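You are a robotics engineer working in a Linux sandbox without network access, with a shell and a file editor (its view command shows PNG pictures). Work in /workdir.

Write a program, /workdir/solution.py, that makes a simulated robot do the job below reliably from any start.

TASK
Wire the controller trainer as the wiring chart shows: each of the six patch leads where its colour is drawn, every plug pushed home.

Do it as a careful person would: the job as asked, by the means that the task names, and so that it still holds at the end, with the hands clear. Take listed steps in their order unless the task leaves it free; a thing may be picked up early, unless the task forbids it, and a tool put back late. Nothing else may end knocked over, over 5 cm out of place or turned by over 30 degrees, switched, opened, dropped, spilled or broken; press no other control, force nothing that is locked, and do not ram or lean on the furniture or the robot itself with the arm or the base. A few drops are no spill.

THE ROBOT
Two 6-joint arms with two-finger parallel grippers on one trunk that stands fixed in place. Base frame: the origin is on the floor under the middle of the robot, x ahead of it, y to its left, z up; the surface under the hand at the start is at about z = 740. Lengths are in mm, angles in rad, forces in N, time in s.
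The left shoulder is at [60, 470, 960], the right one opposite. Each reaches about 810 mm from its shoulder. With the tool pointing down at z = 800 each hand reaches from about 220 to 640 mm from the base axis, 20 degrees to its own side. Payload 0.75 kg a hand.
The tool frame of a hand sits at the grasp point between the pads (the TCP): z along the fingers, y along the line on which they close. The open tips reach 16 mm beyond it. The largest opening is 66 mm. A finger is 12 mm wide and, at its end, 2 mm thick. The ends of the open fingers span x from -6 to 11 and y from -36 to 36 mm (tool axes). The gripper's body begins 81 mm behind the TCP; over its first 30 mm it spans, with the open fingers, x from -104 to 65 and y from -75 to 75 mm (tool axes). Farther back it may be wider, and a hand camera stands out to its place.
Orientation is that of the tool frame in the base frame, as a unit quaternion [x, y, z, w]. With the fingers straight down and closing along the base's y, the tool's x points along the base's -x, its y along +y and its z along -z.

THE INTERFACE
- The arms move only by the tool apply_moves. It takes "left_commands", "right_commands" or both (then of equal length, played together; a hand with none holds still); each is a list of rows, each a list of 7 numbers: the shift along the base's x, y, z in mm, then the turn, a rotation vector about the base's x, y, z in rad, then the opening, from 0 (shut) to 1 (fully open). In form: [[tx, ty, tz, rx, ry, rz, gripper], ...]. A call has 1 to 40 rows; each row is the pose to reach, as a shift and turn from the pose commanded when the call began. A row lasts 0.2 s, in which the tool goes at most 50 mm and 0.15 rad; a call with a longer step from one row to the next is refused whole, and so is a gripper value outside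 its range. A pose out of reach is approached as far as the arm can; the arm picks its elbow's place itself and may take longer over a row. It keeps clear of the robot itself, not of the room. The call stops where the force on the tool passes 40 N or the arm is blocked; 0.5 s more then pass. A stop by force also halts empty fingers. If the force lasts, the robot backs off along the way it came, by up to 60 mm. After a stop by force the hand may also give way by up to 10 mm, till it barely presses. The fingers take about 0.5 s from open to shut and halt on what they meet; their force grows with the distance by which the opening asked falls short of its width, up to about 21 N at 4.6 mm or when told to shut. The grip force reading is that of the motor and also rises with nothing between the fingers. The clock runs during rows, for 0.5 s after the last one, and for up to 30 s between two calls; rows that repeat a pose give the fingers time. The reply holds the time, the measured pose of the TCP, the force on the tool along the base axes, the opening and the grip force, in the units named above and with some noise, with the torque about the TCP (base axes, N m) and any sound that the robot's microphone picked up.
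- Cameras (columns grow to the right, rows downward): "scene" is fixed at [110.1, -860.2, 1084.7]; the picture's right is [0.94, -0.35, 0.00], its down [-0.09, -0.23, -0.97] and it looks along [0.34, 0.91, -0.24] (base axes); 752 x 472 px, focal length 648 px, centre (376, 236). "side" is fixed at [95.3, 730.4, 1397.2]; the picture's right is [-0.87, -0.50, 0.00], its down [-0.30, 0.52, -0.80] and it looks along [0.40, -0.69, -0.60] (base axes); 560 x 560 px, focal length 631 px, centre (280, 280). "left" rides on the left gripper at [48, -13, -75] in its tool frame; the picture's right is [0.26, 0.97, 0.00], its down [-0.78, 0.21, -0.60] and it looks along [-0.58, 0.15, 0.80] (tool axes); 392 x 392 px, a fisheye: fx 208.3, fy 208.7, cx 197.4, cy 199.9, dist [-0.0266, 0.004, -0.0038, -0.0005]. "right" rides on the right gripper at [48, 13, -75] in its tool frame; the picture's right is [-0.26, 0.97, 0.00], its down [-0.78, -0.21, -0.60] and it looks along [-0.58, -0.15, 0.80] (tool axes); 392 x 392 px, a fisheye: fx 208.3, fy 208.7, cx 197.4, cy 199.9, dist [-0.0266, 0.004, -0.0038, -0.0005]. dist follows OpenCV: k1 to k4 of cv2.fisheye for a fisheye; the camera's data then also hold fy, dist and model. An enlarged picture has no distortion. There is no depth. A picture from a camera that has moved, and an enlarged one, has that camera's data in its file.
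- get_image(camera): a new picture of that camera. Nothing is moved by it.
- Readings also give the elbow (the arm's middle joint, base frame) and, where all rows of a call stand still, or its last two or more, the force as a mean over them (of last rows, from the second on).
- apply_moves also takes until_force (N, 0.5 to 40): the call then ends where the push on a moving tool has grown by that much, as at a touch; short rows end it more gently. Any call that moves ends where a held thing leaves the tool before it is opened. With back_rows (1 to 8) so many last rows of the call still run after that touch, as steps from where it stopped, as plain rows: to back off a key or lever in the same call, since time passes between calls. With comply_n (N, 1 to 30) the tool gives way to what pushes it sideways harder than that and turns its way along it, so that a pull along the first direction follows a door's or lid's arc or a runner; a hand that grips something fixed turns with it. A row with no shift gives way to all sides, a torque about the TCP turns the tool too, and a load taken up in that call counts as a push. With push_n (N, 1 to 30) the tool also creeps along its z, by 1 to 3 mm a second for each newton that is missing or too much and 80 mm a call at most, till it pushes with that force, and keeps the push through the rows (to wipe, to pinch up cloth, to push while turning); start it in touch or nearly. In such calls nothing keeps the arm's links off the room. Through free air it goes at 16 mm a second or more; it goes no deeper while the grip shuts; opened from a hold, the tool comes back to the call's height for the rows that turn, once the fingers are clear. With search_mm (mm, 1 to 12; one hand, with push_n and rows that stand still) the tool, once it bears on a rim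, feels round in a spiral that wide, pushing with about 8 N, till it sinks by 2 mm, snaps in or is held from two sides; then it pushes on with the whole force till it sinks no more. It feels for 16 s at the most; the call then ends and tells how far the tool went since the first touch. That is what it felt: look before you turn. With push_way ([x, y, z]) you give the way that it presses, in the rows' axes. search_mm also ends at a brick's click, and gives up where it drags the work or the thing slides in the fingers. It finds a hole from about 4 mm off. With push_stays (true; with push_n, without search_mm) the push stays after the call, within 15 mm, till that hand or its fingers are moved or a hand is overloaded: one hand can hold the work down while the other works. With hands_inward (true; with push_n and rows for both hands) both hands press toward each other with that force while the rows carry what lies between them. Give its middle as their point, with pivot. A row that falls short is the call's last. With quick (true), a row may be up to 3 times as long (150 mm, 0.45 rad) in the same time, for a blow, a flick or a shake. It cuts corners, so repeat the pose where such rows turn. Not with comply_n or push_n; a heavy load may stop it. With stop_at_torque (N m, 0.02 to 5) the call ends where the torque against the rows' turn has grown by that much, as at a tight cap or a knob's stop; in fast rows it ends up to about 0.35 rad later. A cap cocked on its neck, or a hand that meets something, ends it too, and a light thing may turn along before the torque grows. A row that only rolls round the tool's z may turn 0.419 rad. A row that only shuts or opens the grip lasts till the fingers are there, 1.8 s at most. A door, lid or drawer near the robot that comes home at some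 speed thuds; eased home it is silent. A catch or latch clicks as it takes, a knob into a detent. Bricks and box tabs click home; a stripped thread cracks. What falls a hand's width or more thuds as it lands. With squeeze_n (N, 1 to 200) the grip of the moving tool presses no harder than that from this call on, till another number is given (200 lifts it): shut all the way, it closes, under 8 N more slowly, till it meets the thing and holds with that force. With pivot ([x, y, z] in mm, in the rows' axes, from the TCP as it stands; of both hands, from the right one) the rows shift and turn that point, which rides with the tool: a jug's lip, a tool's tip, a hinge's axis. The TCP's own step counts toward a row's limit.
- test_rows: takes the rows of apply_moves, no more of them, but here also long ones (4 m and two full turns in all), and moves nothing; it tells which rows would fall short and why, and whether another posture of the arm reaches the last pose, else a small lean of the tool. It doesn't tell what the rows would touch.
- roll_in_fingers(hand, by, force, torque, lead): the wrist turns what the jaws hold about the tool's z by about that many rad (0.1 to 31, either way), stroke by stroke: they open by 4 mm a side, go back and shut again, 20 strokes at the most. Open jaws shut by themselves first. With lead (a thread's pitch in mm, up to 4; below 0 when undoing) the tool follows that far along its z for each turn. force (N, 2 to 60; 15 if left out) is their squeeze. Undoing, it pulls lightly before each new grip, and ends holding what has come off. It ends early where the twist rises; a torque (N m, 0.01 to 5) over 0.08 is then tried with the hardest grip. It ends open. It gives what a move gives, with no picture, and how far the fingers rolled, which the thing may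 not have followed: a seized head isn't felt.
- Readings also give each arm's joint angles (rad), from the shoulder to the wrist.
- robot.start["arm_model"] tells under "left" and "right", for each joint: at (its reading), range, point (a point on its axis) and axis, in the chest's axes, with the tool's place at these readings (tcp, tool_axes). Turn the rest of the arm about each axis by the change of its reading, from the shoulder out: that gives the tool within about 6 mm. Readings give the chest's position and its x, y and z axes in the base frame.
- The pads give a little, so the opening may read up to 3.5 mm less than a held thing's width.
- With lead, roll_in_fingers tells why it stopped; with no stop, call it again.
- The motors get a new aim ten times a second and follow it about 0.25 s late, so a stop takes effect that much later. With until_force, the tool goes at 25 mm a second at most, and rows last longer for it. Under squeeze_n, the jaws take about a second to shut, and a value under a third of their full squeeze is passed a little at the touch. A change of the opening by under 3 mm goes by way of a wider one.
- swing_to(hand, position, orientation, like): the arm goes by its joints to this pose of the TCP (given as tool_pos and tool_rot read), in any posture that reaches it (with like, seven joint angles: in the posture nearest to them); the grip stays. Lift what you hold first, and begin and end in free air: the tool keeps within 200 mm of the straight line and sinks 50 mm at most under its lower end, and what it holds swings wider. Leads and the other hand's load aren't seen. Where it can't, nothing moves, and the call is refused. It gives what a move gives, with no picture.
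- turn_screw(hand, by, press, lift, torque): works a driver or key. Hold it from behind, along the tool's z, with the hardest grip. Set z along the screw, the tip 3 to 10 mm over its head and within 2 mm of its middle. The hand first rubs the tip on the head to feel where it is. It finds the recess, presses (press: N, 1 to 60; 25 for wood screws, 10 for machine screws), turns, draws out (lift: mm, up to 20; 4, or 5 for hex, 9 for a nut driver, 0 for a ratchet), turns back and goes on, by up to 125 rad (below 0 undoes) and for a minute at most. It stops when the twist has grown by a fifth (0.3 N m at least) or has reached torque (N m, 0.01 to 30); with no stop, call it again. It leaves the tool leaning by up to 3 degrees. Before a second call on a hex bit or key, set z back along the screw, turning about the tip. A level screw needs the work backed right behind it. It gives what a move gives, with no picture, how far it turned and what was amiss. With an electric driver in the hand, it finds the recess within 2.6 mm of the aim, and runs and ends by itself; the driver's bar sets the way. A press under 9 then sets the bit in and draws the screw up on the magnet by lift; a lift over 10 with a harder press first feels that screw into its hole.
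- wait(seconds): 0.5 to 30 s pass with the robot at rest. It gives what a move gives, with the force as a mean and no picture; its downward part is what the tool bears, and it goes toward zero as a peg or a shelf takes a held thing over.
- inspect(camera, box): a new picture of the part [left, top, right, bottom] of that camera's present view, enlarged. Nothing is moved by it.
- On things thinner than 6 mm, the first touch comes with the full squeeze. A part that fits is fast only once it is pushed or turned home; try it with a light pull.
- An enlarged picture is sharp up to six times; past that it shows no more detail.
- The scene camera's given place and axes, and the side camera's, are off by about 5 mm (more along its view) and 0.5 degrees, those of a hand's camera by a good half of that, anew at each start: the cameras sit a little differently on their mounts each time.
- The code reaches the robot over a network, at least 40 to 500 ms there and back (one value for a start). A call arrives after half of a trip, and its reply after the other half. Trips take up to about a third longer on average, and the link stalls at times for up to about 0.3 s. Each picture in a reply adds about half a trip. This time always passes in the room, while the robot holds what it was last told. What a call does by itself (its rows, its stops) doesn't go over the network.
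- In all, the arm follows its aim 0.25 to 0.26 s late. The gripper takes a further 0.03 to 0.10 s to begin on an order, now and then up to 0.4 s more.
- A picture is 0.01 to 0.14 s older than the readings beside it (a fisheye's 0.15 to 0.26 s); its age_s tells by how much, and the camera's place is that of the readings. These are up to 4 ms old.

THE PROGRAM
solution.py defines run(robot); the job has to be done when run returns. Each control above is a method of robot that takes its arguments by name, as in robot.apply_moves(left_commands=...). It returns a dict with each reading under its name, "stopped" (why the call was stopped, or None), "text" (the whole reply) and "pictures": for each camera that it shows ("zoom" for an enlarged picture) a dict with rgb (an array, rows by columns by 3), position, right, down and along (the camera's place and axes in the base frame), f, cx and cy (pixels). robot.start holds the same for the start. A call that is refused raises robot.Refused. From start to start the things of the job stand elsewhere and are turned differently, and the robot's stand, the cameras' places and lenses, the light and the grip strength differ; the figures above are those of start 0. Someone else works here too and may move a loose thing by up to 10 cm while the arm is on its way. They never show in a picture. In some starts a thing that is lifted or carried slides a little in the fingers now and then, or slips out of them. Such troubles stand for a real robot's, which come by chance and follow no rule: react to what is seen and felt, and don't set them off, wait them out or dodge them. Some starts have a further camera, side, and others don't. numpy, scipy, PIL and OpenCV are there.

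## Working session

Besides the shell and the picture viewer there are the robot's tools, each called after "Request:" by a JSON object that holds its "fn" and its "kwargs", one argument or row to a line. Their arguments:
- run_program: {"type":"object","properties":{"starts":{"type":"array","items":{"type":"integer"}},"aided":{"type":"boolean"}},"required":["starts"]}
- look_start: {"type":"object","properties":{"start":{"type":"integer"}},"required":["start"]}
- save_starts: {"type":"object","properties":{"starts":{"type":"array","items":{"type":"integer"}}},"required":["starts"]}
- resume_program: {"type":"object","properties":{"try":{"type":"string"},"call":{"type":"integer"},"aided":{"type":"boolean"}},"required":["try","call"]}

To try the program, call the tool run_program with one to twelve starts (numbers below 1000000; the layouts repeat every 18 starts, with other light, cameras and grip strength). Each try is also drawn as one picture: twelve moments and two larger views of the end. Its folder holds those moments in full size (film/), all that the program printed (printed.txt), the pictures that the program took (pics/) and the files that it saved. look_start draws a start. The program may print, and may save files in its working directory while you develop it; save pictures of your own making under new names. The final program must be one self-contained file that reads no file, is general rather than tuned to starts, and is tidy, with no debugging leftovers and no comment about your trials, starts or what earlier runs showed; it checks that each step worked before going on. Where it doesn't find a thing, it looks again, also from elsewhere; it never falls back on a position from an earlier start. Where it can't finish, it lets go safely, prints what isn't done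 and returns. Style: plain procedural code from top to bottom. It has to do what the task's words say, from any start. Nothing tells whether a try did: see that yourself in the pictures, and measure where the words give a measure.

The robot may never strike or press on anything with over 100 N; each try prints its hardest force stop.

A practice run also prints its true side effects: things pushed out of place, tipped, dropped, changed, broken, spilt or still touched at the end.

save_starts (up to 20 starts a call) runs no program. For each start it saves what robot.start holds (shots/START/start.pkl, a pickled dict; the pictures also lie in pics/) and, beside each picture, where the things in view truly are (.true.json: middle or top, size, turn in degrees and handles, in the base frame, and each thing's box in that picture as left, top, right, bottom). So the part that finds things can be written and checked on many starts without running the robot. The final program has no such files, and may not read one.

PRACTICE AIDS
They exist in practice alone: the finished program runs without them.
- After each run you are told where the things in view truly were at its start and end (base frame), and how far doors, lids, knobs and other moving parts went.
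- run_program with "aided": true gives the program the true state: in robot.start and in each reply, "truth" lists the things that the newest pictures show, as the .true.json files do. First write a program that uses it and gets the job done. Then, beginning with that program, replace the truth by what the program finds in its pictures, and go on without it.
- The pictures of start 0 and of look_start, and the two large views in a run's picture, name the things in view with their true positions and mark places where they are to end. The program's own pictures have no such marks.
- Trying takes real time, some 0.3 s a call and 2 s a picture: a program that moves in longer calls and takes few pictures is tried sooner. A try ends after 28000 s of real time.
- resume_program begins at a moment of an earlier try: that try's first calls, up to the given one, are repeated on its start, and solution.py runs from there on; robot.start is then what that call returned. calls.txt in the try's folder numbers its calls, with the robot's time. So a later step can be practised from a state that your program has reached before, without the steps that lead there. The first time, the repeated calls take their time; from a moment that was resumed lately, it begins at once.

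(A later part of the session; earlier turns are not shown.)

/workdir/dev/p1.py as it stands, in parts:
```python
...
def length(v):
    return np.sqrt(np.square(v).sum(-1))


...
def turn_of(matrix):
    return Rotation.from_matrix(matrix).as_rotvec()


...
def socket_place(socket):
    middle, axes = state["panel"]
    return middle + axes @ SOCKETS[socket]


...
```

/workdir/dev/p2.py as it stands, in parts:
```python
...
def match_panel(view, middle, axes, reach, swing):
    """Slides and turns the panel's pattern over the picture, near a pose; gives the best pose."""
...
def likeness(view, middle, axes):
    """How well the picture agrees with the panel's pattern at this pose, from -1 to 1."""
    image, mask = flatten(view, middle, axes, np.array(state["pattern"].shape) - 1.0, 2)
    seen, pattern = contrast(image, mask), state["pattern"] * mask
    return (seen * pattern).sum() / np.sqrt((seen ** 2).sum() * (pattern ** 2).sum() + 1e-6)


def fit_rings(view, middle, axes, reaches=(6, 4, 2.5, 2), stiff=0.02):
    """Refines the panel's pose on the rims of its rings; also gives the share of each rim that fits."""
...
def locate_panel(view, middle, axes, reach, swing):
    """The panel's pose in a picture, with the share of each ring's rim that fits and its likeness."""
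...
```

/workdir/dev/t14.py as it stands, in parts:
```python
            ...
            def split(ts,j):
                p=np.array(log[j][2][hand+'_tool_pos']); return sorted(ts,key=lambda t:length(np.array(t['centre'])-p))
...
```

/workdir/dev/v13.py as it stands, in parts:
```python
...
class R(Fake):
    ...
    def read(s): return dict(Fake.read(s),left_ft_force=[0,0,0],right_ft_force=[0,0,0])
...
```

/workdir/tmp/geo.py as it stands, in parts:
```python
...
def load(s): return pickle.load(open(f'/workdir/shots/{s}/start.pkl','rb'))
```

```bash
cd /workdir/dev; cat > c4.py <<'E'
from p6 import *
import pickle,glob,re,time,sys
np.set_printoptions(precision=1,suppress=True,linewidth=220)
rows=[]
for run in sorted(glob.glob('/workdir/runs/024_start*')):
    sts=sorted(int(f.split('state_')[1][:-4]) for f in glob.glob(run+'/state_*.pkl'))
    L=open(run+'/log.txt').read().split('\n'); first=False
    for l in L:
        m=re.match(r'\[(\d+) .*?\] bearing (\w+) (\d+)',l)
        if m: first=True; sock=int(m[3])
        m=re.match(r'\[(\d+) \d+s #(\d+)\] socket',l)
        if m and first:
            first=False; c=int(m[1]); st=[s for s in sts if s>=c]
            if not st: continue
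            state.update(pickle.load(open(f'{run}/state_{st[0]}.pkl','rb')))
            view,_,_=pickle.load(open(f'{run}/dbg/{int(m[2]):03d}.pkl','rb')); P=state['panel']
            a=fit_rings(view,*P,reaches=(5,3,2),stiff=0.05); la=likeness(view,*a[:2])
            other=max(likeness(view,a[0]+42*k*a[1][:,1],a[1]) for k in (-1,1))
            t=time.time(); b=locate_panel(view,*P,40,0.12); t=time.time()-t
            e=lambda f:f[0]+f[1]@SOCKETS[sock]-socket_place(sock)
            rows.append((la,run[-2:],m[2],sock,a[2][sock].round(2),a[2].sum().round(1),round(other,2),e(a),'|',b[2][sock].round(2),b[2].sum().round(1),round(b[3],2),e(b),np.degrees(turn_of(b[1]@P[1].T)),round(t,1)))
rows.sort(key=lambda r:r[0])
for r in rows[:45]: print(round(r[0],2),*r[1:])
print(len(rows),'disagree')
for r in rows[45:]:
    if length(r[7]-r[12])>3 or r[6]>r[0]-0.15: print(round(r[0],2),*r[1:])
E
time python c4.py
```

```text
-0.08 54 138 0 0.03 0.7 -0.06 [4.5 5.  3.4] | 1.0 5.1 0.33 [ 9.7 13.5  1.1] [ 0.2 -0.4 -7.5] 0.1
-0.01 66 121 1 0.19 0.8 -0.01 [ 3.7 -7.6 -6.5] | 0.81 3.1 0.36 [-1.6  5.  -5.7] [-0.2 -0.7 -0.1] 0.1
0.01 66 73 1 0.12 0.6 0.05 [-6.6 15.7 12.3] | 0.06 2.9 0.32 [ -5.1 -36.7  -6. ] [-0.  -0.5  0.2] 0.1
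0.01 66 89 1 0.12 0.5 0.02 [-7.1 19.6 17.5] | 0.81 3.1 0.3 [-1.9  5.8 -5.9] [-0.1 -0.8  0.2] 0.1
0.02 66 99 1 0.12 0.6 0.0 [-2.1  0.3 -0.2] | 0.75 3.7 0.38 [-4.8  2.3 -6.5] [-0.2 -0.9  0.1] 0.1
0.03 54 144 0 0.09 0.6 0.01 [ 2.4 -9.7 -6.7] | 1.0 3.6 0.38 [ 9.4 13.3  1. ] [ 0.4 -1.  -7.5] 0.1
0.03 66 105 1 0.16 0.7 0.03 [-10.8  19.5  22.6] | 0.81 2.9 0.32 [-4.5  3.5 -5.9] [-0.1 -1.1  0. ] 0.1
0.05 66 83 1 0.09 0.7 0.04 [ 1.9 -3.7 -5. ] | 0.81 3.7 0.33 [-2.2  4.6 -6.3] [-0.2 -1.3  0.1] 0.1
0.06 66 318 0 0.12 0.9 0.06 [4.9 3.9 2.2] | 0.62 6.2 0.49 [ 0.3  5.7 -6.4] [-0.1 -0.5  0.1] 0.1
0.07 66 115 1 0.06 0.6 0.1 [ 6.5 -1.  -6.9] | 0.81 3.6 0.32 [-2.   4.3 -6.2] [-0.2 -1.2  0. ] 0.1
0.09 66 67 1 0.12 0.5 0.11 [-6.5  9.9  9.6] | 0.75 3.8 0.33 [-2.4  4.5 -6.4] [-0.  -0.7  0.2] 0.1
0.1 66 312 0 0.22 0.7 0.08 [-4.5  8.8  7. ] | 0.72 3.6 0.4 [-0.2  4.6 -5.1] [-0.  -0.5  0.1] 0.1
0.12 66 146 1 0.16 0.7 0.13 [-4.5  4.3  1.8] | 0.47 4.0 0.39 [-3.5  5.  -6.8] [-0.1 -1.4 -0. ] 0.1
0.23 66 152 1 0.22 1.3 0.27 [-2.   3.  -8.8] | 0.47 3.7 0.36 [-2.9  4.  -6.3] [-0.2 -0.9 -0.1] 0.1
0.23 62 166 6 0.56 4.0 0.27 [-1.1 -0.4  0.6] | 0.0 2.2 0.41 [ -2.6 125.5  -0.2] [-0.3 -0.4  0.4] 0.1
0.27 55 196 6 1.0 4.6 0.27 [ 0.3 -0.5 -1.3] | 0.0 3.4 0.33 [-0.8 83.5 -2.1] [-0.5 -0.3  0.3] 0.1
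0.28 54 184 5 0.84 3.5 0.3 [ 0.3  0.1 -0.7] | 0.0 3.1 0.33 [ -3.5 -84.   -1.2] [ 0.5 -0.2  0.2] 0.1
0.29 55 158 0 1.0 4.1 0.27 [ 0.1  1.6 -1.1] | 1.0 4.0 0.29 [ 0.1  1.6 -1. ] [ 0.  -0.3  0.1] 0.1
0.3 58 200 6 1.0 4.6 0.23 [ 0.5  1.5 -1.6] | 1.0 4.4 0.3 [ 0.5  1.5 -1.5] [-0.5  0.4 -0.3] 0.1
0.3 64 153 6 1.0 4.9 0.28 [ 0.7 -1.2 -0.2] | 0.0 4.0 0.41 [-0.3 82.7 -1.1] [-0.6 -0.1  0. ] 0.1
0.32 64 140 0 0.84 5.4 0.29 [ 0.5 -0.4 -0.2] | 0.84 5.3 0.32 [ 0.5 -0.4 -0.1] [-0.4 -0.3  0.1] 0.1
0.32 54 154 0 1.0 4.4 0.29 [-0.3  1.3  0.8] | 1.0 4.6 0.32 [-0.3  1.3  0.9] [ 0.3 -0.3  0.5] 0.1
0.33 64 173 5 0.75 4.5 0.33 [ 1.5 -0.7 -1.8] | 0.0 3.8 0.38 [  2.2 -84.7  -2.6] [ 0.5 -0.1  0.1] 0.1
0.33 57 161 5 1.0 4.7 0.3 [-1.4  2.1  1.8] | 1.0 4.4 0.33 [-1.4  1.9  1.9] [0.1 0.2 0.2] 0.1
0.33 63 164 5 1.0 5.8 0.31 [ 1.2  0.6 -0.2] | 0.0 5.1 0.39 [ -4.5 -83.2  -0.7] [0.3 0.3 0.2] 0.1
0.33 56 142 6 1.0 5.3 0.33 [ 0.9  0.5 -1.6] | 0.0 4.2 0.41 [-0.9 84.5 -2. ] [-0.3  0.4 -0.3] 0.1
0.33 55 71 1 0.47 4.1 0.33 [ 0.4  1.  -1.4] | 0.47 4.1 0.34 [ 0.4  0.8 -1.6] [-0.4 -0.1  0.1] 0.1
0.34 55 137 0 1.0 5.7 0.34 [ 0.7  0.7 -1.6] | 1.0 5.6 0.34 [ 0.7  0.7 -1.6] [-0.4 -0.2  0.2] 0.1
0.35 62 186 5 0.88 4.3 0.3 [ 1.4  1.1 -0.9] | 0.88 4.3 0.35 [ 1.4  1.6 -1.3] [0.9 0.1 0. ] 0.1
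0.35 71 154 6 1.0 5.1 0.35 [-0.1  2.3 -1.6] | 0.0 3.8 0.42 [-7.  85.9 -2.2] [-0.4 -0.3  0.3] 0.1
0.35 57 141 6 1.0 5.9 0.34 [ 0.3 -0.6 -0.6] | 1.0 5.8 0.35 [ 0.3 -0.6 -0.6] [-0.5  0.   0.1] 0.1
0.36 58 59 1 1.0 5.8 0.36 [ 0.9  1.5 -1.8] | 1.0 6.0 0.36 [ 0.9  1.5 -1.7] [-0.1  0.6 -0.4] 0.1
0.36 57 107 11 0.72 4.5 0.33 [-3.8  1.3  1.8] | 0.0 3.3 0.44 [ -7.3 -82.6   1.8] [-0.   0.1  0.3] 0.1
0.36 71 124 11 1.0 5.7 0.34 [-0.9  0.2 -0.2] | 1.0 5.8 0.36 [-0.9  0.3 -0.2] [0.5 0.3 0.1] 0.1
0.36 63 99 4 1.0 5.2 0.34 [ 0.1 -0.1 -0.5] | 0.0 3.7 0.47 [ -5.7 -83.9  -1. ] [0.4 0.5 0.1] 0.1
0.36 71 162 6 1.0 5.1 0.33 [-0.1  2.5 -1.3] | 1.0 5.3 0.36 [-0.1  2.5 -1.3] [-0.3 -0.3  0.2] 0.1
0.37 58 190 0 0.75 6.4 0.29 [ 1.4  0.8 -1.6] | 0.75 6.5 0.37 [ 1.4  0.8 -1.6] [-0.3  0.6 -0.4] 0.1
0.37 64 70 1 1.0 4.7 0.35 [ 0.5  0.9 -0.4] | 1.0 4.6 0.37 [ 0.5  1.1 -0.3] [-0.2 -0.3  0.5] 0.1
0.37 71 192 5 1.0 4.5 0.39 [ 1.3  0.  -0.5] | 0.0 3.5 0.43 [  7.7 -84.   -0.8] [0.4 0.1 0.2] 0.1
0.38 70 142 6 1.0 5.6 0.38 [ 0.7  0.8 -1.9] | 0.0 4.4 0.48 [ 1.2 84.7 -2.8] [-0.6  0.   0.1] 0.1
0.38 63 144 6 1.0 5.3 0.34 [ 0.2 -0.2 -0.9] | 1.0 5.3 0.38 [ 0.2 -0.2 -0.9] [-0.3 -0.3  0.4] 0.1
0.38 56 132 0 1.0 5.1 0.33 [ 0.9  0.2 -1.7] | 0.0 3.7 0.5 [-0.9 84.3 -2.1] [-0.4  0.2 -0.3] 0.1
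0.39 55 183 0 0.81 6.2 0.33 [ 0.6  1.  -1.5] | 0.81 6.2 0.39 [ 0.6  0.9 -1.5] [-0.3 -0.2  0.2] 0.1
0.39 62 109 4 1.0 4.2 0.39 [-0.1  0.2 -0.9] | 1.0 4.1 0.39 [-0.   0.3 -0.9] [ 0.6  0.2 -0. ] 0.2
0.39 68 70 9 1.0 4.1 0.33 [ 0.8  1.2 -1. ] | 1.0 4.0 0.39 [ 0.8  1.1 -0.9] [ 0.6 -0.1 -0.2] 0.1
162 disagree
0.39 58 223 5 1.0 4.2 0.36 [ 0.3 -0.2 -1.9] | 1.0 4.2 0.39 [ 0.3 -0.4 -1.8] [0.6 0.8 0.2] 0.2
0.39 68 168 5 1.0 6.2 0.35 [ 1.   0.5 -1.3] | 1.0 5.9 0.39 [ 1.   0.5 -1.3] [ 0.8 -0.2 -0.1] 0.1
0.39 54 164 6 1.0 4.7 0.34 [-0.3  0.3  0.9] | 1.0 4.7 0.39 [-0.4  0.1  0.7] [ 0.1 -0.4  0.4] 0.1
0.4 55 113 11 0.81 4.2 0.37 [-0.4 -1.2 -0.5] | 0.81 4.1 0.4 [-0.4 -1.1 -0.6] [-0.1 -0.2 -0.2] 0.2
0.4 68 148 6 1.0 5.1 0.36 [ 1.2  0.9 -1.4] | 0.0 3.9 0.46 [-0.  84.8 -1.9] [-0.3 -0.  -0.1] 0.1
0.41 58 145 4 0.81 4.4 0.39 [ 0. -1. -2.] | 0.81 4.4 0.41 [ 0.  -1.1 -1.9] [0.4 0.9 0.1] 0.1
0.41 56 162 5 1.0 4.7 0.39 [ 0.1 -0.8 -1.6] | 1.0 4.9 0.41 [ 0.1 -0.7 -1.7] [ 0.5 -0.3 -0.2] 0.1
0.41 66 178 1 1.0 4.4 0.41 [-0.1 -3.  -0.7] | 1.0 4.5 0.41 [-0.1 -3.  -0.8] [-0.8  0.2 -0.5] 0.1
0.41 58 166 11 1.0 4.3 0.41 [ 1.1 -0.4 -1.5] | 0.0 3.5 0.53 [  6.9 -83.8  -2.4] [ 0.4  0.8 -0. ] 0.2
0.41 57 171 10 1.0 3.8 0.34 [ 2.5 -2.4  1.3] | 1.0 3.8 0.41 [ 2.5 -2.4  1.3] [ 0.5 -0.3  0.4] 0.1
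0.41 68 89 4 1.0 4.8 0.35 [ 1.   0.6 -0.8] | 1.0 4.9 0.41 [ 1.   0.6 -0.8] [ 0.7 -0.1 -0.3] 0.1
0.42 62 150 0 0.81 3.1 0.39 [-0.5 -0.3  1.1] | 0.0 2.3 0.46 [-1.3 83.6  0.8] [-0.1 -0.5  0.3] 0.1
0.42 55 232 10 0.78 3.2 0.37 [-1.3  1.4 -1.4] | 0.78 3.3 0.42 [-1.3  1.4 -1.4] [-0.6 -0.8 -0.1] 0.1
0.42 68 102 11 0.94 4.5 0.34 [-0.1  0.9 -1.1] | 0.94 4.3 0.42 [-0.1  0.8 -1.1] [ 0.7  0.2 -0.3] 0.2
0.42 70 126 0 1.0 7.0 0.37 [ 0.9  0.8 -1.9] | 1.0 6.9 0.42 [ 0.9  0.7 -2. ] [-0.4  0.2  0. ] 0.1
0.42 71 92 9 1.0 6.7 0.43 [-2.2 -1.2 -2. ] | 1.0 6.7 0.42 [-2.2 -1.2 -2. ] [-0.1  0.1  0.2] 0.1
0.42 56 59 1 1.0 3.3 0.44 [ 0.3  0.5 -1.5] | 0.0 2.2 0.62 [-2.  85.4 -0.5] [ 0.   0.  -0.1] 0.2
0.43 68 181 10 0.72 4.3 0.42 [ 1.1 -1.4 -1.6] | 0.72 4.3 0.43 [ 1.1 -1.4 -1.6] [-0.1 -0.3 -0.2] 0.1
0.43 71 229 10 0.62 4.3 0.42 [ 1.9 -1.1 -0.8] | 0.62 4.3 0.43 [ 1.9 -1.1 -0.8] [ 0.2 -0.6  0.3] 0.1
0.44 55 103 4 1.0 3.3 0.38 [-1.  -0.5 -0.5] | 1.0 3.4 0.44 [-0.9 -0.7 -0.2] [-0.2 -0.2 -0.3] 0.2
0.44 58 94 4 0.88 3.5 0.41 [-0.5 -1.2 -1.1] | 0.88 3.5 0.44 [-0.5 -1.  -1.2] [0.5 0.7 0.2] 0.1
0.44 63 134 0 0.78 6.0 0.35 [ 0.4  1.3 -0.8] | 0.78 6.0 0.44 [ 0.4  1.3 -0.8] [-0.2 -0.4  0.6] 0.1
0.44 70 167 5 1.0 5.8 0.41 [ 0.8 -0.2 -0.4] | 1.0 6.0 0.44 [ 0.8 -0.2 -0.4] [0.3 0.4 0.2] 0.1
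0.44 71 144 0 0.81 5.6 0.4 [-0.3  3.3 -1.4] | 0.78 5.8 0.44 [-0.3  3.3 -1.4] [-0.1 -0.2  0.2] 0.1
0.44 64 105 4 0.81 3.9 0.42 [ 1.3 -1.3 -2.3] | 0.0 2.4 0.52 [  2.3 -85.1  -3.1] [ 0.5 -0.1  0.3] 0.1
0.44 58 121 4 0.88 3.3 0.37 [-1.3 -1.6 -2.3] | 0.88 3.3 0.44 [-1.3 -1.9 -2. ] [0.1 0.9 0.1] 0.1
0.45 62 196 10 0.78 4.3 0.43 [ 1.1  1.  -1.3] | 0.81 4.2 0.45 [ 1.2  1.  -1.3] [-0.  -0.6 -0.2] 0.1
0.45 57 128 0 0.84 4.9 0.41 [ 0.6  0.1 -0.3] | 0.84 5.1 0.45 [ 0.6  0.  -0.4] [-0.4 -0.3  0.2] 0.1
0.45 62 125 11 0.81 4.3 0.38 [ 0.1  0.1 -0.8] | 0.81 4.2 0.45 [ 0.1  0.  -0.7] [ 0.4  0.5 -0.1] 0.1
0.45 54 98 4 1.0 3.1 0.46 [ 0.4 -0.  -1. ] | 0.0 2.5 0.55 [  8.5 -83.3  -2.5] [ 0.8 -0.   0.4] 0.1
0.46 62 204 10 0.75 5.1 0.45 [ 1.4  1.4 -1.2] | 0.75 5.0 0.46 [ 1.4  1.4 -1.2] [-0.  -0.6 -0.1] 0.1
0.46 71 205 10 0.81 4.8 0.33 [ 1.6 -1.2 -0.8] | 0.81 5.0 0.46 [ 1.7 -1.2 -0.8] [ 0.  -0.6  0.2] 0.1
0.46 63 112 11 1.0 4.0 0.47 [ 0.2 -1.5 -1.2] | 1.0 4.0 0.46 [ 0.2 -1.4 -1.3] [-0.1  0.8  0. ] 0.1
0.46 58 102 4 0.81 4.1 0.43 [-0.4 -1.4 -1.3] | 0.78 4.2 0.46 [-0.4 -1.5 -1.2] [0.3 0.7 0.1] 0.2
0.47 58 233 10 1.0 4.5 0.39 [-0.5  1.4 -1.5] | 1.0 4.8 0.47 [-0.5  1.4 -1.5] [ 0.4 -0.2  0.2] 0.1
0.47 64 118 11 1.0 5.1 0.39 [ 2.  -0.8 -2. ] | 1.0 4.9 0.47 [ 2.  -0.7 -2. ] [0.5 0.4 0.1] 0.1
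0.47 70 91 4 0.78 4.5 0.46 [ 0.2 -0.5 -0.4] | 0.78 4.5 0.47 [ 0.2 -0.4 -0.5] [0.1 0.3 0. ] 0.1
0.48 54 117 11 1.0 5.1 0.48 [ 0.5 -0.5 -0.4] | 0.0 4.7 0.55 [  8.2 -84.   -0.9] [0.3 0.1 0.3] 0.1
0.48 62 74 1 1.0 3.3 0.42 [-0.7 -1.   1.8] | 0.0 2.2 0.58 [-1.5 82.9  1.2] [-0.2 -0.6  0.3] 0.1
0.48 68 125 0 1.0 4.8 0.42 [ 0.5  0.6 -0.6] | 1.0 5.0 0.48 [ 0.5  0.6 -0.6] [-0.3 -0.2  0.1] 0.1
0.48 56 111 11 1.0 6.2 0.42 [ 0.1 -0.5 -1.7] | 1.0 6.2 0.48 [ 0.1 -0.5 -1.7] [ 0.7 -0.2 -0.2] 0.1
0.49 70 177 10 1.0 4.7 0.47 [-0.1 -0.  -0.9] | 1.0 4.6 0.49 [-0.  -0.1 -0.9] [ 0.1 -0.4  0.1] 0.1
0.49 55 39 3 1.0 2.8 0.42 [-1.  -1.4 -0.4] | 0.0 1.8 0.56 [ -0.4 -84.4  -1.7] [ 0.3 -0.4 -0.2] 0.1
0.49 71 111 4 1.0 2.9 0.39 [-0.9  0.3  0.3] | 1.0 3.0 0.49 [-0.9  0.5  0. ] [ 0.5 -0.6  0. ] 0.1
0.5 56 47 7 1.0 6.8 0.5 [ 0.8  0.6 -1.5] | 1.0 6.8 0.5 [ 0.8  0.6 -1.5] [-0.3  0.4 -0.3] 0.1
0.5 55 219 5 1.0 5.3 0.39 [-0.5 -0.1 -0.3] | 1.0 5.3 0.5 [-0.5 -0.1 -0.4] [ 0.1 -0.2  0. ] 0.1
0.5 63 177 10 1.0 4.5 0.41 [ 0.3  0.7 -0.6] | 1.0 4.5 0.5 [ 0.3  0.8 -0.5] [ 0.2 -0.3  0.1] 0.1
0.5 57 88 4 1.0 2.8 0.45 [-2.1  1.7  2.2] | 1.0 2.9 0.5 [-2.1  1.5  2.3] [-0.1  0.5  0. ] 0.1
0.51 66 268 4 1.0 4.1 0.49 [ 2.3 -2.   0.4] | 1.0 4.2 0.51 [ 2.3 -2.2  0.5] [-0.  -0.7 -0.5] 0.1
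0.51 56 175 10 1.0 4.8 0.44 [-0.2 -0.1 -1.9] | 1.0 4.7 0.51 [-0.2 -0.1 -1.9] [-0.4 -0.7 -0.2] 0.1
0.51 54 66 1 1.0 4.5 0.48 [-0.3  1.7  0.9] | 1.0 4.5 0.51 [-0.3  1.7  0.9] [ 0.5 -0.3  0.5] 0.1
0.51 62 93 9 1.0 7.2 0.45 [1.6 0.  0.6] | 1.0 6.9 0.51 [1.6 0.  0.6] [ 0.2 -0.6  0. ] 0.1
0.51 62 6 2 0.59 2.8 0.43 [ 0.7 -1.   0.9] | 0.59 2.8 0.51 [ 0.7 -1.   0.9] [-0.  -1.   0.3] 0.1
0.53 71 213 10 0.88 5.6 0.43 [ 1.7 -1.  -0.7] | 0.88 5.6 0.53 [ 1.7 -1.  -0.7] [ 0.2 -0.6  0.4] 0.1
0.53 54 50 7 1.0 5.8 0.48 [-0.8 -0.1  0.7] | 1.0 5.9 0.53 [-0.9 -0.2  0.6] [ 0.  -0.3  0.4] 0.1
0.53 62 58 7 0.75 8.8 0.45 [ 0.  -0.3 -2.1] | 0.75 8.5 0.53 [ 0.  -0.3 -2.1] [-0.1 -0.5 -0. ] 0.1
0.53 54 28 3 1.0 2.9 0.49 [-0.1  1.1 -1. ] | 1.0 2.7 0.53 [ 0.   1.3 -1.2] [ 0.6 -0.1  0.5] 0.1
0.53 64 189 10 1.0 4.4 0.44 [-0.9  1.  -1.9] | 1.0 4.5 0.53 [-0.9  1.  -1.9] [-0.1 -0.2  0.2] 0.1
0.53 68 57 1 1.0 3.7 0.51 [-0.1  1.6  0.2] | 0.0 2.0 0.63 [-1.1 83.8 -2.6] [-0.7 -0.4  0. ] 0.1
0.53 58 75 9 0.84 6.3 0.52 [-1.7  0.1 -2.8] | 0.84 6.3 0.53 [-1.7  0.1 -2.8] [ 0.3 -0.7 -0.2] 0.1
0.54 56 72 9 1.0 4.6 0.5 [ 0.  -0.7 -1.6] | 1.0 4.6 0.54 [ 0.  -0.7 -1.5] [ 0.5 -0.1 -0. ] 0.1
0.55 56 92 4 1.0 3.9 0.48 [-0.3 -1.2 -1.6] | 1.0 3.8 0.54 [-0.4 -1.4 -1.4] [ 0.4 -0.4 -0.3] 0.1
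0.55 54 200 10 1.0 4.3 0.48 [-0.7 -0.3 -0.9] | 0.97 4.5 0.55 [-0.7 -0.3 -0.8] [ 0.  -0.4  0.3] 0.1
0.55 70 73 9 1.0 7.1 0.51 [-0.2 -0.4 -2. ] | 1.0 7.0 0.55 [-0.2 -0.4 -2. ] [ 0.2 -0.7  0.1] 0.1
0.55 64 54 7 1.0 5.3 0.54 [ 0.5 -1.6 -0.3] | 1.0 5.1 0.55 [ 0.4 -1.6 -0.4] [-0.6 -0.   0.3] 0.1
0.56 70 104 11 1.0 5.0 0.47 [ 0.6 -0.1 -0.4] | 1.0 4.9 0.56 [ 0.6 -0.2 -0.4] [0.  0.3 0.1] 0.1
0.56 55 84 9 1.0 7.3 0.51 [-0.8 -0.4 -0.5] | 1.0 7.3 0.56 [-0.7 -0.4 -0.5] [0.2 0.5 0.4] 0.1
0.56 66 282 11 1.0 5.9 0.53 [ 1.1 -0.   0.2] | 1.0 5.8 0.56 [ 1.   0.2 -0. ] [ 0.6 -0.6 -0.4] 0.1
0.57 57 41 7 1.0 6.3 0.48 [-0.8 -0.3 -0.4] | 1.0 6.3 0.57 [-0.7 -0.2 -0.3] [-0.4  0.1  0.1] 0.1
0.58 68 41 7 1.0 8.4 0.53 [ 1.7 -1.  -1.3] | 1.0 8.4 0.58 [ 1.7 -1.  -1.3] [-0.1 -0.3 -0.2] 0.1
0.59 64 89 9 1.0 7.5 0.54 [ 0.3  0.3 -0.5] | 1.0 7.3 0.59 [ 0.3  0.3 -0.5] [ 0.6 -0.1  0.4] 0.1
0.59 54 79 9 1.0 7.9 0.55 [-0.1 -0.1  0.4] | 1.0 7.8 0.59 [-0.1 -0.1  0.4] [0.6 0.2 0.4] 0.1
0.6 57 70 9 1.0 7.7 0.55 [ 0.8 -1.4  0.1] | 1.0 7.8 0.6 [ 0.8 -1.4  0.1] [0.2 0.  0.3] 0.1
0.61 63 77 9 1.0 7.2 0.55 [-0.3 -0.4 -1.4] | 1.0 7.1 0.61 [-0.3 -0.4 -1.5] [ 0.8 -0.3  0.7] 0.1
0.61 57 28 3 1.0 3.1 0.49 [-1.6  1.5  2.6] | 1.0 3.2 0.61 [-1.6  1.5  2.6] [-0.   0.3  0.1] 0.1
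0.63 70 6 2 1.0 3.0 0.46 [-0.7 -0.3 -2. ] | 0.0 1.6 0.75 [ -1.3 -84.3  -2.3] [ 0.2 -1.   0.1] 0.1
0.64 70 60 1 1.0 6.6 0.57 [ 0.4  0.7 -1.9] | 1.0 6.6 0.64 [ 0.4  0.7 -1.8] [-0.3  0.1 -0. ] 0.1
0.65 71 79 1 1.0 5.2 0.63 [-1.   2.2 -1.7] | 1.0 5.3 0.65 [-1.   2.3 -1.6] [-0.1 -0.2  0.4] 0.1
0.66 55 52 7 1.0 6.0 0.59 [-1.4  0.5 -2.3] | 1.0 6.1 0.66 [-1.5  0.5 -2.3] [-0.4 -0.6 -0.2] 0.1
0.66 58 47 7 1.0 6.5 0.54 [-1.6  1.  -1.1] | 1.0 6.4 0.66 [-1.6  1.  -1.1] [0.5 0.1 0.2] 0.1
0.67 57 57 1 1.0 4.8 0.62 [-0.5 -0.4 -0.1] | 1.0 4.8 0.67 [-0.5 -0.5 -0.2] [-0.3 -0.1  0.3] 0.1
0.67 62 45 3 1.0 4.2 0.55 [ 0.4 -0.1 -0.6] | 1.0 4.3 0.67 [ 0.3 -0.3 -0.5] [ 0.4 -0.   0. ] 0.1
0.68 56 31 3 1.0 3.3 0.54 [ 0.1 -1.  -1. ] | 1.0 3.4 0.68 [ 0.  -1.2 -0.8] [ 0.2 -1.  -0.3] 0.1
0.68 71 62 7 1.0 8.6 0.55 [ 1.1 -0.3 -0.6] | 1.0 8.5 0.68 [ 1.1 -0.3 -0.6] [ 0.1 -0.5  0.2] 0.1
0.7 54 6 2 1.0 3.3 0.57 [-0.4  0.2  0.3] | 0.19 3.2 0.84 [-8.5 83.8  1.1] [ 0.6 -0.2  0.5] 0.1
0.7 63 48 7 1.0 8.2 0.56 [-0.3  1.1 -0.8] | 1.0 8.2 0.7 [-0.3  1.1 -0.8] [ 0.2 -0.3  0.1] 0.1
0.71 63 64 1 1.0 5.9 0.6 [ 0.2  1.6 -1. ] | 1.0 6.0 0.71 [ 0.2  1.5 -1.1] [-0.1 -0.3  0.5] 0.1
0.71 66 50 7 1.0 8.8 0.59 [ 0.8 -0.9 -1.1] | 1.0 8.8 0.71 [ 0.9 -0.9 -1.1] [-0.8 -0.1 -0.5] 0.1
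0.85 58 19 8 1.0 6.2 0.72 [-0.5 -1.5 -2.4] | 1.0 6.2 0.85 [-0.5 -1.5 -2.4] [ 0.4 -0.7 -0.1] 0.1
0.89 62 29 8 1.0 9.4 0.76 [-0.1  0.2 -1.8] | 1.0 9.6 0.89 [-0.1  0.2 -1.8] [-0.  -0.5  0.1] 0.1
0.89 55 6 2 1.0 6.0 0.8 [ 1.   1.3 -1.1] | 1.0 5.9 0.89 [ 1.   1.2 -1.1] [-0.2 -0.2  0.2] 0.1
0.89 68 16 8 1.0 8.0 0.78 [-0.7 -0.2 -2. ] | 1.0 8.1 0.89 [-0.7 -0.2 -1.9] [ 0.  -0.8  0. ] 0.1
0.91 56 19 8 1.0 6.8 0.78 [ 1.7  1.2 -1.3] | 1.0 6.7 0.91 [ 1.7  1.3 -1.2] [-0.5  0.4 -0.7] 0.1
0.91 54 16 8 1.0 7.6 0.79 [-0.6 -0.7  0.4] | 1.0 7.3 0.91 [-0.6 -0.7  0.4] [0.5 0.2 0.5] 0.1
0.94 63 6 2 1.0 6.2 0.8 [ 0.6  1.2 -1. ] | 1.0 6.2 0.94 [ 0.6  1.1 -1.1] [-0.2 -0.5  0.5] 0.1
real	0m27.484s
user	0m25.362s
sys	0m2.127s
```

```bash
cd /workdir/dev; cat > c5.py <<'E'
from p6 import *
import pickle,glob,re,time,sys
np.set_printoptions(precision=1,suppress=True,linewidth=220)
rows=[]; tr=[]
for run in sorted(glob.glob('/workdir/runs/02[34]_start*')):
    sts=sorted(int(f.split('state_')[1][:-4]) for f in glob.glob(run+'/state_*.pkl'))
    L=open(run+'/log.txt').read().split('\n'); first=False
    for l in L:
        m=re.match(r'\[(\d+) .*?\] bearing (\w+) (\d+)',l)
        if m: first=True; sock=int(m[3])
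        m=re.match(r'\[(\d+) \d+s #(\d+)\] (socket|tracked)',l)
        if m and (first or m[3]=='tracked'):
            c=int(m[1]); st=[s for s in sts if s>=c] or sts[-1:]
            state.update(pickle.load(open(f'{run}/state_{st[0]}.pkl','rb')))
            try: view,_,pan=pickle.load(open(f'{run}/dbg/{int(m[2]):03d}.pkl','rb'))
            except Exception: continue
            P=state['panel']
            if m[3]=='tracked':
                o=[]
                for k in (0,-1,1,-2,2):
                    f=fit_rings(view,pan[0]+42*k*pan[1][:,1],pan[1],reaches=(3,2)); o.append((likeness(view,*f[:2]),f[2].sum()))
                sc=[a+0.05*b for a,b in o]; tr.append((sc[0]-max(sc[1:]),run[-11:],m[2],len(state['seated']),[(round(float(a),2),round(float(b),1)) for a,b in o],l.split('tracked')[1][:22]))
                continue
            first=False
            a=fit_rings(view,*P,reaches=(5,3,2),stiff=0.05)
            b=fit_rings(view,*match_panel(view,*P,12,0),reaches=(5,3,2),stiff=0.05)
            e=lambda f:f[0]+f[1]@SOCKETS[sock]-socket_place(sock)
            if a[2].sum()<2 or length(e(a)-e(b))>1.5 or abs(a[2].sum()-b[2].sum())>1: print(run[-11:],m[2],sock,a[2][sock].round(2),a[2].sum().round(1),e(a),'|',b[2][sock].round(2),b[2].sum().round(1),e(b))
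tr.sort(); print(len(tr))
for r in tr[:14]: print(round(r[0],2),*r[1:])
E
time python c5.py
```

```text
023_start41 10 2 0.56 1.2 [-0.5 -0.8 -1.3] | 0.56 1.2 [-0.5 -0.8 -1.3]
023_start49 159 4 0.72 1.8 [ 0.8 -1.6 -2. ] | 0.75 1.8 [ 0.8 -1.7 -2. ]
023_start52 140 4 0.06 0.2 [ 2.3  4.  -6.9] | 0.03 0.5 [-5.3  1.5  5.6]
023_start52 146 4 0.0 0.0 [0. 0. 0.] | 0.22 0.2 [-13.  -59.7  71.3]
023_start52 159 4 0.0 0.4 [  6.7  19.3 -10.6] | 0.0 0.3 [-2.5 14.9 -8.1]
023_start52 165 4 0.0 0.0 [0. 0. 0.] | 0.0 0.3 [  34.  -163.2  -38.4]
023_start52 178 4 0.0 0.2 [   7.6 -120.2   50.9] | 0.0 0.4 [ 10.5  39.  -43.9]
023_start52 184 4 0.0 0.3 [  43.3 -148.9   67.2] | 0.0 0.3 [  53.9 -177.2   82.7]
023_start52 197 4 0.0 0.0 [0.  0.  0.1] | 0.0 0.3 [ -1.7  13.  -16. ]
023_start52 203 4 0.0 0.0 [0. 0. 0.] | 0.0 0.3 [ 33.7 -56.9   8.3]
023_start52 215 4 0.0 0.6 [ -4.3  42.3 -29.5] | 0.0 0.4 [-5.7  7.8 -2. ]
023_start52 221 4 0.0 0.0 [0. 0. 0.] | 0.0 0.5 [  39.3 -114.3   29.4]
023_start52 234 4 0.0 0.1 [  3.5 -13.4   1.5] | 0.0 0.5 [ 15.5  68.5 -66.5]
023_start52 240 4 0.0 0.0 [0. 0. 0.] | 0.0 0.0 [ 2.1 12.   0. ]
023_start52 253 4 0.0 0.0 [ 0. -0.  0.] | 0.0 0.5 [ 44.5 -54.7   2.3]
023_start52 259 4 0.0 0.2 [ 6.  -9.3  6.5] | 0.0 0.4 [ 35.7 -67.8 -10.5]
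023_start52 272 4 0.0 0.1 [ 2.9 -9.5  3.1] | 0.0 0.4 [-7.6 -4.9  9. ]
023_start52 278 4 0.0 0.0 [0. 0. 0.] | 0.0 0.5 [  37.5 -162.5   62.4]
023_start52 292 4 0.0 0.3 [ -8.  -68.3  36.5] | 0.0 0.5 [ -1.7  14.  -18.8]
023_start52 298 4 0.0 0.0 [0. 0. 0.] | 0.0 0.0 [ 2.1 12.   0. ]
023_start52 311 4 0.0 0.4 [ -4.4   4.2 -28.6] | 0.0 0.3 [ -4.3  12.4 -49.2]
023_start52 317 4 0.0 0.0 [ 0. -0.  0.] | 0.0 0.0 [ 11.9 -12.1   0. ]
023_start52 331 4 0.0 0.1 [ -3.1 -15.9   2.1] | 0.0 0.5 [-7.5 -2.1  8.5]
023_start52 337 4 0.0 0.0 [0. 0. 0.] | 0.0 0.4 [  41.  -178.8  -17.4]
024_start54 138 0 0.03 0.7 [4.5 5.  3.4] | 1.0 1.7 [ 9.4 14.4  2.1]
024_start54 144 0 0.09 0.6 [ 2.4 -9.7 -6.7] | 0.03 1.0 [-2.6 16.3  4.3]
024_start66 67 1 0.12 0.5 [-6.5  9.9  9.6] | 0.75 3.8 [-2.4  4.6 -6.3]
024_start66 73 1 0.12 0.6 [-6.6 15.7 12.3] | 0.81 2.8 [-2.8  5.3 -6. ]
024_start66 83 1 0.09 0.7 [ 1.9 -3.7 -5. ] | 0.81 3.7 [-2.1  4.6 -6.4]
024_start66 89 1 0.12 0.5 [-7.1 19.6 17.5] | 0.81 3.1 [-2.   6.1 -5.5]
024_start66 99 1 0.12 0.6 [-2.1  0.3 -0.2] | 0.75 3.8 [-4.7  2.3 -6.5]
024_start66 105 1 0.16 0.7 [-10.8  19.5  22.6] | 0.78 2.9 [-4.3  3.3 -6.1]
024_start66 115 1 0.06 0.6 [ 6.5 -1.  -6.9] | 0.81 3.6 [-2.1  4.4 -6.1]
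024_start66 121 1 0.19 0.8 [ 3.7 -7.6 -6.5] | 0.81 3.2 [-1.7  5.  -5.5]
024_start66 146 1 0.16 0.7 [-4.5  4.3  1.8] | 0.47 4.1 [-3.4  4.9 -6.9]
024_start66 152 1 0.22 1.3 [-2.   3.  -8.8] | 0.47 3.8 [-2.8  3.9 -6.3]
024_start66 312 0 0.22 0.7 [-4.5  8.8  7. ] | 0.72 3.6 [-0.1  4.4 -5.3]
024_start66 318 0 0.12 0.9 [4.9 3.9 2.2] | 0.59 4.1 [ 0.4  5.3 -7. ]
294
-0.3 023_start52 354 6 [(0.34, 2.4), (0.3, 2.4), (0.58, 2.3), (0.27, 2.4), (0.69, 1.5)]  [-31.9 246.1  -0.5] [
-0.28 023_start52 352 6 [(0.32, 2.2), (0.29, 2.2), (0.56, 2.2), (0.26, 2.2), (0.64, 1.3)]  [-31.5 245.2   2.5] [
-0.15 023_start52 344 6 [(0.07, 0.4), (0.16, 0.2), (0.06, 0.4), (0.02, 0.4), (0.24, 0.1)]  [ -29.9 -113.2   -9.3
-0.13 023_start52 190 6 [(0.27, 0.0), (0.07, 0.0), (0.23, 0.0), (0.08, 0.0), (0.4, 0.0)]  [-95.5  70.7  -0. ] [
-0.1 023_start52 346 6 [(0.26, 0.0), (0.24, 0.0), (0.36, 0.0), (0.26, 0.0), (0.23, 0.0)]  [-90.9 154.4   0. ] [
-0.07 023_start52 345 6 [(0.36, 0.0), (0.25, 0.0), (0.44, 0.0), (0.28, 0.0), (0.35, 0.0)]  [-97.  146.7   0. ] [
-0.07 023_start52 349 6 [(0.42, 0.0), (0.25, 0.0), (0.49, 0.0), (0.27, 0.0), (-0.01, 0.0)]  [-93.2 146.5   0. ] [
-0.06 023_start52 264 6 [(0.06, 0.5), (0.07, 0.3), (0.11, 0.7), (0.06, 0.1), (0.11, 0.7)]  [ 108.3 -166.2  -13.9
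-0.06 023_start52 246 6 [(0.36, 0.0), (0.25, 0.0), (0.42, 0.0), (0.28, 0.0), (0.13, 0.0)]  [-91.3 144.4   0. ] [
-0.06 023_start52 323 6 [(0.41, 0.0), (0.25, 0.0), (0.47, 0.0), (0.27, 0.0), (-0.04, 0.0)]  [-91.2 146.4   0. ] [
-0.06 023_start52 265 6 [(0.35, 0.0), (0.24, 0.0), (0.41, 0.0), (0.29, 0.0), (0.25, 0.0)]  [-97.  148.7   0. ] [
-0.05 023_start52 347 6 [(0.24, 0.0), (0.1, 0.1), (0.25, 0.0), (0.07, 0.1), (0.29, 0.0)]  [-15.6  51.5   0. ] [
-0.05 023_start52 209 6 [(0.4, 0.0), (0.25, 0.0), (0.45, 0.0), (0.28, 0.0), (-0.1, 0.0)]  [-91.2 146.4   0. ] [
-0.05 023_start52 304 6 [(0.39, 0.0), (0.25, 0.0), (0.44, 0.0), (0.28, 0.0), (-0.09, 0.0)]  [-91.2 146.4   0. ] [
real	0m39.116s
user	0m36.012s
sys	0m1.965s
```

```bash
cd /workdir/dev; sed -i "s/for r in tr\[:14\]/for r in [r for r in tr if '52' not in r[1]][:14]/" c5.py; python c5.py | tail -14; python brief.py 023_start52 | sed -n 1,200p | grep -n -i -E "tracked|tow|TAUT|STOP" | head -20 | cut -c1-200
```

```text
0.06 024_start56 181 12 [(0.51, 5.7), (0.49, 4.9), (0.34, 5.2), (0.45, 3.8), (0.36, 4.4)]  [ 0.6 -0.  -0.5] [ 0.
0.08 023_start49 332 12 [(0.58, 4.8), (0.5, 4.8), (0.41, 3.5), (0.49, 4.3), (0.44, 2.6)]  [-0.2  1.   2.2] [1.4
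0.09 023_start49 330 12 [(0.55, 5.0), (0.46, 5.0), (0.42, 3.9), (0.44, 4.4), (0.45, 3.0)]  [ 0.5 -0.   1.3] [ 1.
0.1 024_start58 239 12 [(0.61, 6.1), (0.48, 5.1), (0.5, 5.9), (0.48, 3.8), (0.57, 5.0)]  [1.6 0.2 1.1] [ 0.5 -
0.1 023_start51 246 12 [(0.6, 5.2), (0.5, 5.2), (0.49, 4.3), (0.47, 4.3), (0.57, 3.5)]  [ 0.2  0.5 -0.1] [ 0.
0.11 024_start54 219 12 [(0.65, 3.6), (0.48, 3.8), (0.61, 2.2), (0.41, 3.0), (0.57, 1.0)]  [ 0.8 -0.2  1.1] [-0.
0.11 023_start43 271 12 [(0.59, 5.2), (0.49, 5.2), (0.46, 4.1), (0.48, 4.2), (0.44, 3.2)]  [0.  0.4 1.4] [ 0.3  
0.11 023_start42 190 12 [(0.65, 5.6), (0.52, 4.3), (0.54, 5.6), (0.55, 3.1), (0.54, 4.8)]  [-0.5 -0.3  1.1] [-0.
0.11 024_start71 254 12 [(0.5, 2.8), (0.35, 2.8), (0.43, 1.9), (0.32, 2.4), (0.38, 0.7)]  [ 0.7 -0.3  0.8] [-0.
0.11 023_start39 320 12 [(0.64, 5.1), (0.52, 5.1), (0.54, 4.3), (0.52, 4.4), (0.5, 3.0)]  [-0.5  0.3 -0.2] [0.5
0.12 023_start51 247 12 [(0.65, 6.0), (0.51, 4.5), (0.52, 5.4), (0.47, 3.4), (0.57, 5.2)]  [-0.4 -0.8  1. ] [-0.
0.12 023_start36 287 10 [(0.65, 5.9), (0.53, 5.9), (0.51, 4.5), (0.54, 5.2), (0.44, 3.0)]  [-0.3 -0.   0.8] [ 1.
0.12 024_start62 172 10 [(0.61, 5.6), (0.53, 4.3), (0.49, 5.6), (0.51, 3.2), (0.49, 4.8)]  [-0.3 -0.8 -0. ] [-0.
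0.12 023_start39 321 12 [(0.61, 3.5), (0.35, 3.3), (0.49, 2.2), (0.31, 2.5), (0.56, 2.0)]  [ 0.3 -0.   1.1] [0.1
```

```bash
cd /workdir/dev; head -c 1500 ../runs/024_start62/calls.txt; echo; ls ../runs/024_start62 | head -30; cat ../runs/024_start62/pics/$(ls ../runs/024_start62/pics | grep zoom.json | head -1); df -h /workdir | tail -1; du -sh /workdir/runs
```

```text
1 1.7 s apply_moves
2 3.5 s apply_moves
3 5.4 s apply_moves
4 7.2 s apply_moves
5 9.0 s apply_moves
6 10.8 s apply_moves
7 12.7 s apply_moves
8 14.6 s apply_moves
9 16.4 s apply_moves
10 18.2 s apply_moves
11 20.1 s apply_moves
12 21.9 s apply_moves
13 26.4 s apply_moves
14 31.9 s apply_moves
15 32.2 s inspect
16 41.7 s apply_moves
17 46.5 s apply_moves
18 47.0 s inspect
19 56.2 s apply_moves
20 60.4 s apply_moves
21 60.8 s inspect
22 70.0 s apply_moves
23 72.6 s apply_moves
24 73.0 s inspect
25 79.0 s apply_moves
26 79.4 s inspect
27 88.6 s apply_moves
28 91.3 s apply_moves
29 91.7 s inspect
30 97.7 s apply_moves
31 98.0 s inspect
32 104.0 s apply_moves
33 112.8 s apply_moves
34 113.1 s inspect
35 119.2 s apply_moves
36 119.5 s inspect
37 128.9 s apply_moves
38 132.9 s apply_moves
39 133.2 s inspect
40 140.3 s apply_moves
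41 140.7 s inspect
42 145.9 s apply_moves
43 146.3 s inspect
44 154.1 s apply_moves
45 154.5 s inspect
46 159.3 s apply_moves
47 159.7 s inspect
48 166.4 s apply_moves
49 166.8 s inspect
50 172.7 s apply_moves
51 173.1 s inspect
52 178.5 s apply_moves
53 178.8 s inspect
54 182.9 s apply_moves
55 183.3 s inspect
56 188.7 s apply_moves
57 193.2 s apply_moves
58 193.5 s inspect
59 199.7 s apply_moves
60 200.0 s inspect
61 206.9 s apply_moves
62 207.3 s inspect
63 212.6 s apply_moves
64 213.1 s inspect
65 217.2 s apply_moves
66 217.6 s inspect
67 220.4 s wait
68 224.4 s apply_moves
69 224.8 s inspect
70 225.7 s inspect
71 226.3 s inspect
72 229.3 s apply_moves

calls.pkl
calls.txt
dbg
film
film.png
log.txt
pics
printed.txt
solution.py
state_1001.pkl
state_118.pkl
state_140.pkl
state_155.pkl
state_179.pkl
state_217.pkl
state_240.pkl
state_278.pkl
state_299.pkl
state_338.pkl
state_362.pkl
state_404.pkl
state_427.pkl
state_450.pkl
state_473.pkl
state_514.pkl
state_539.pkl
state_598.pkl
state_637.pkl
state_660.pkl
state_67.pkl
{"position": [438.9, -17.7, 1153.1], "right": [0.9914, -0.1309, 0.0026], "down": [-0.1275, -0.9606, 0.2471], "along": [-0.0298, -0.2452, -0.969], "f": 268.1, "cx": 196.7, "cy": 265.6, "age_s": 0.191}/dev/vda        252G   38G   44G  46% /
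36G	/workdir/runs
```

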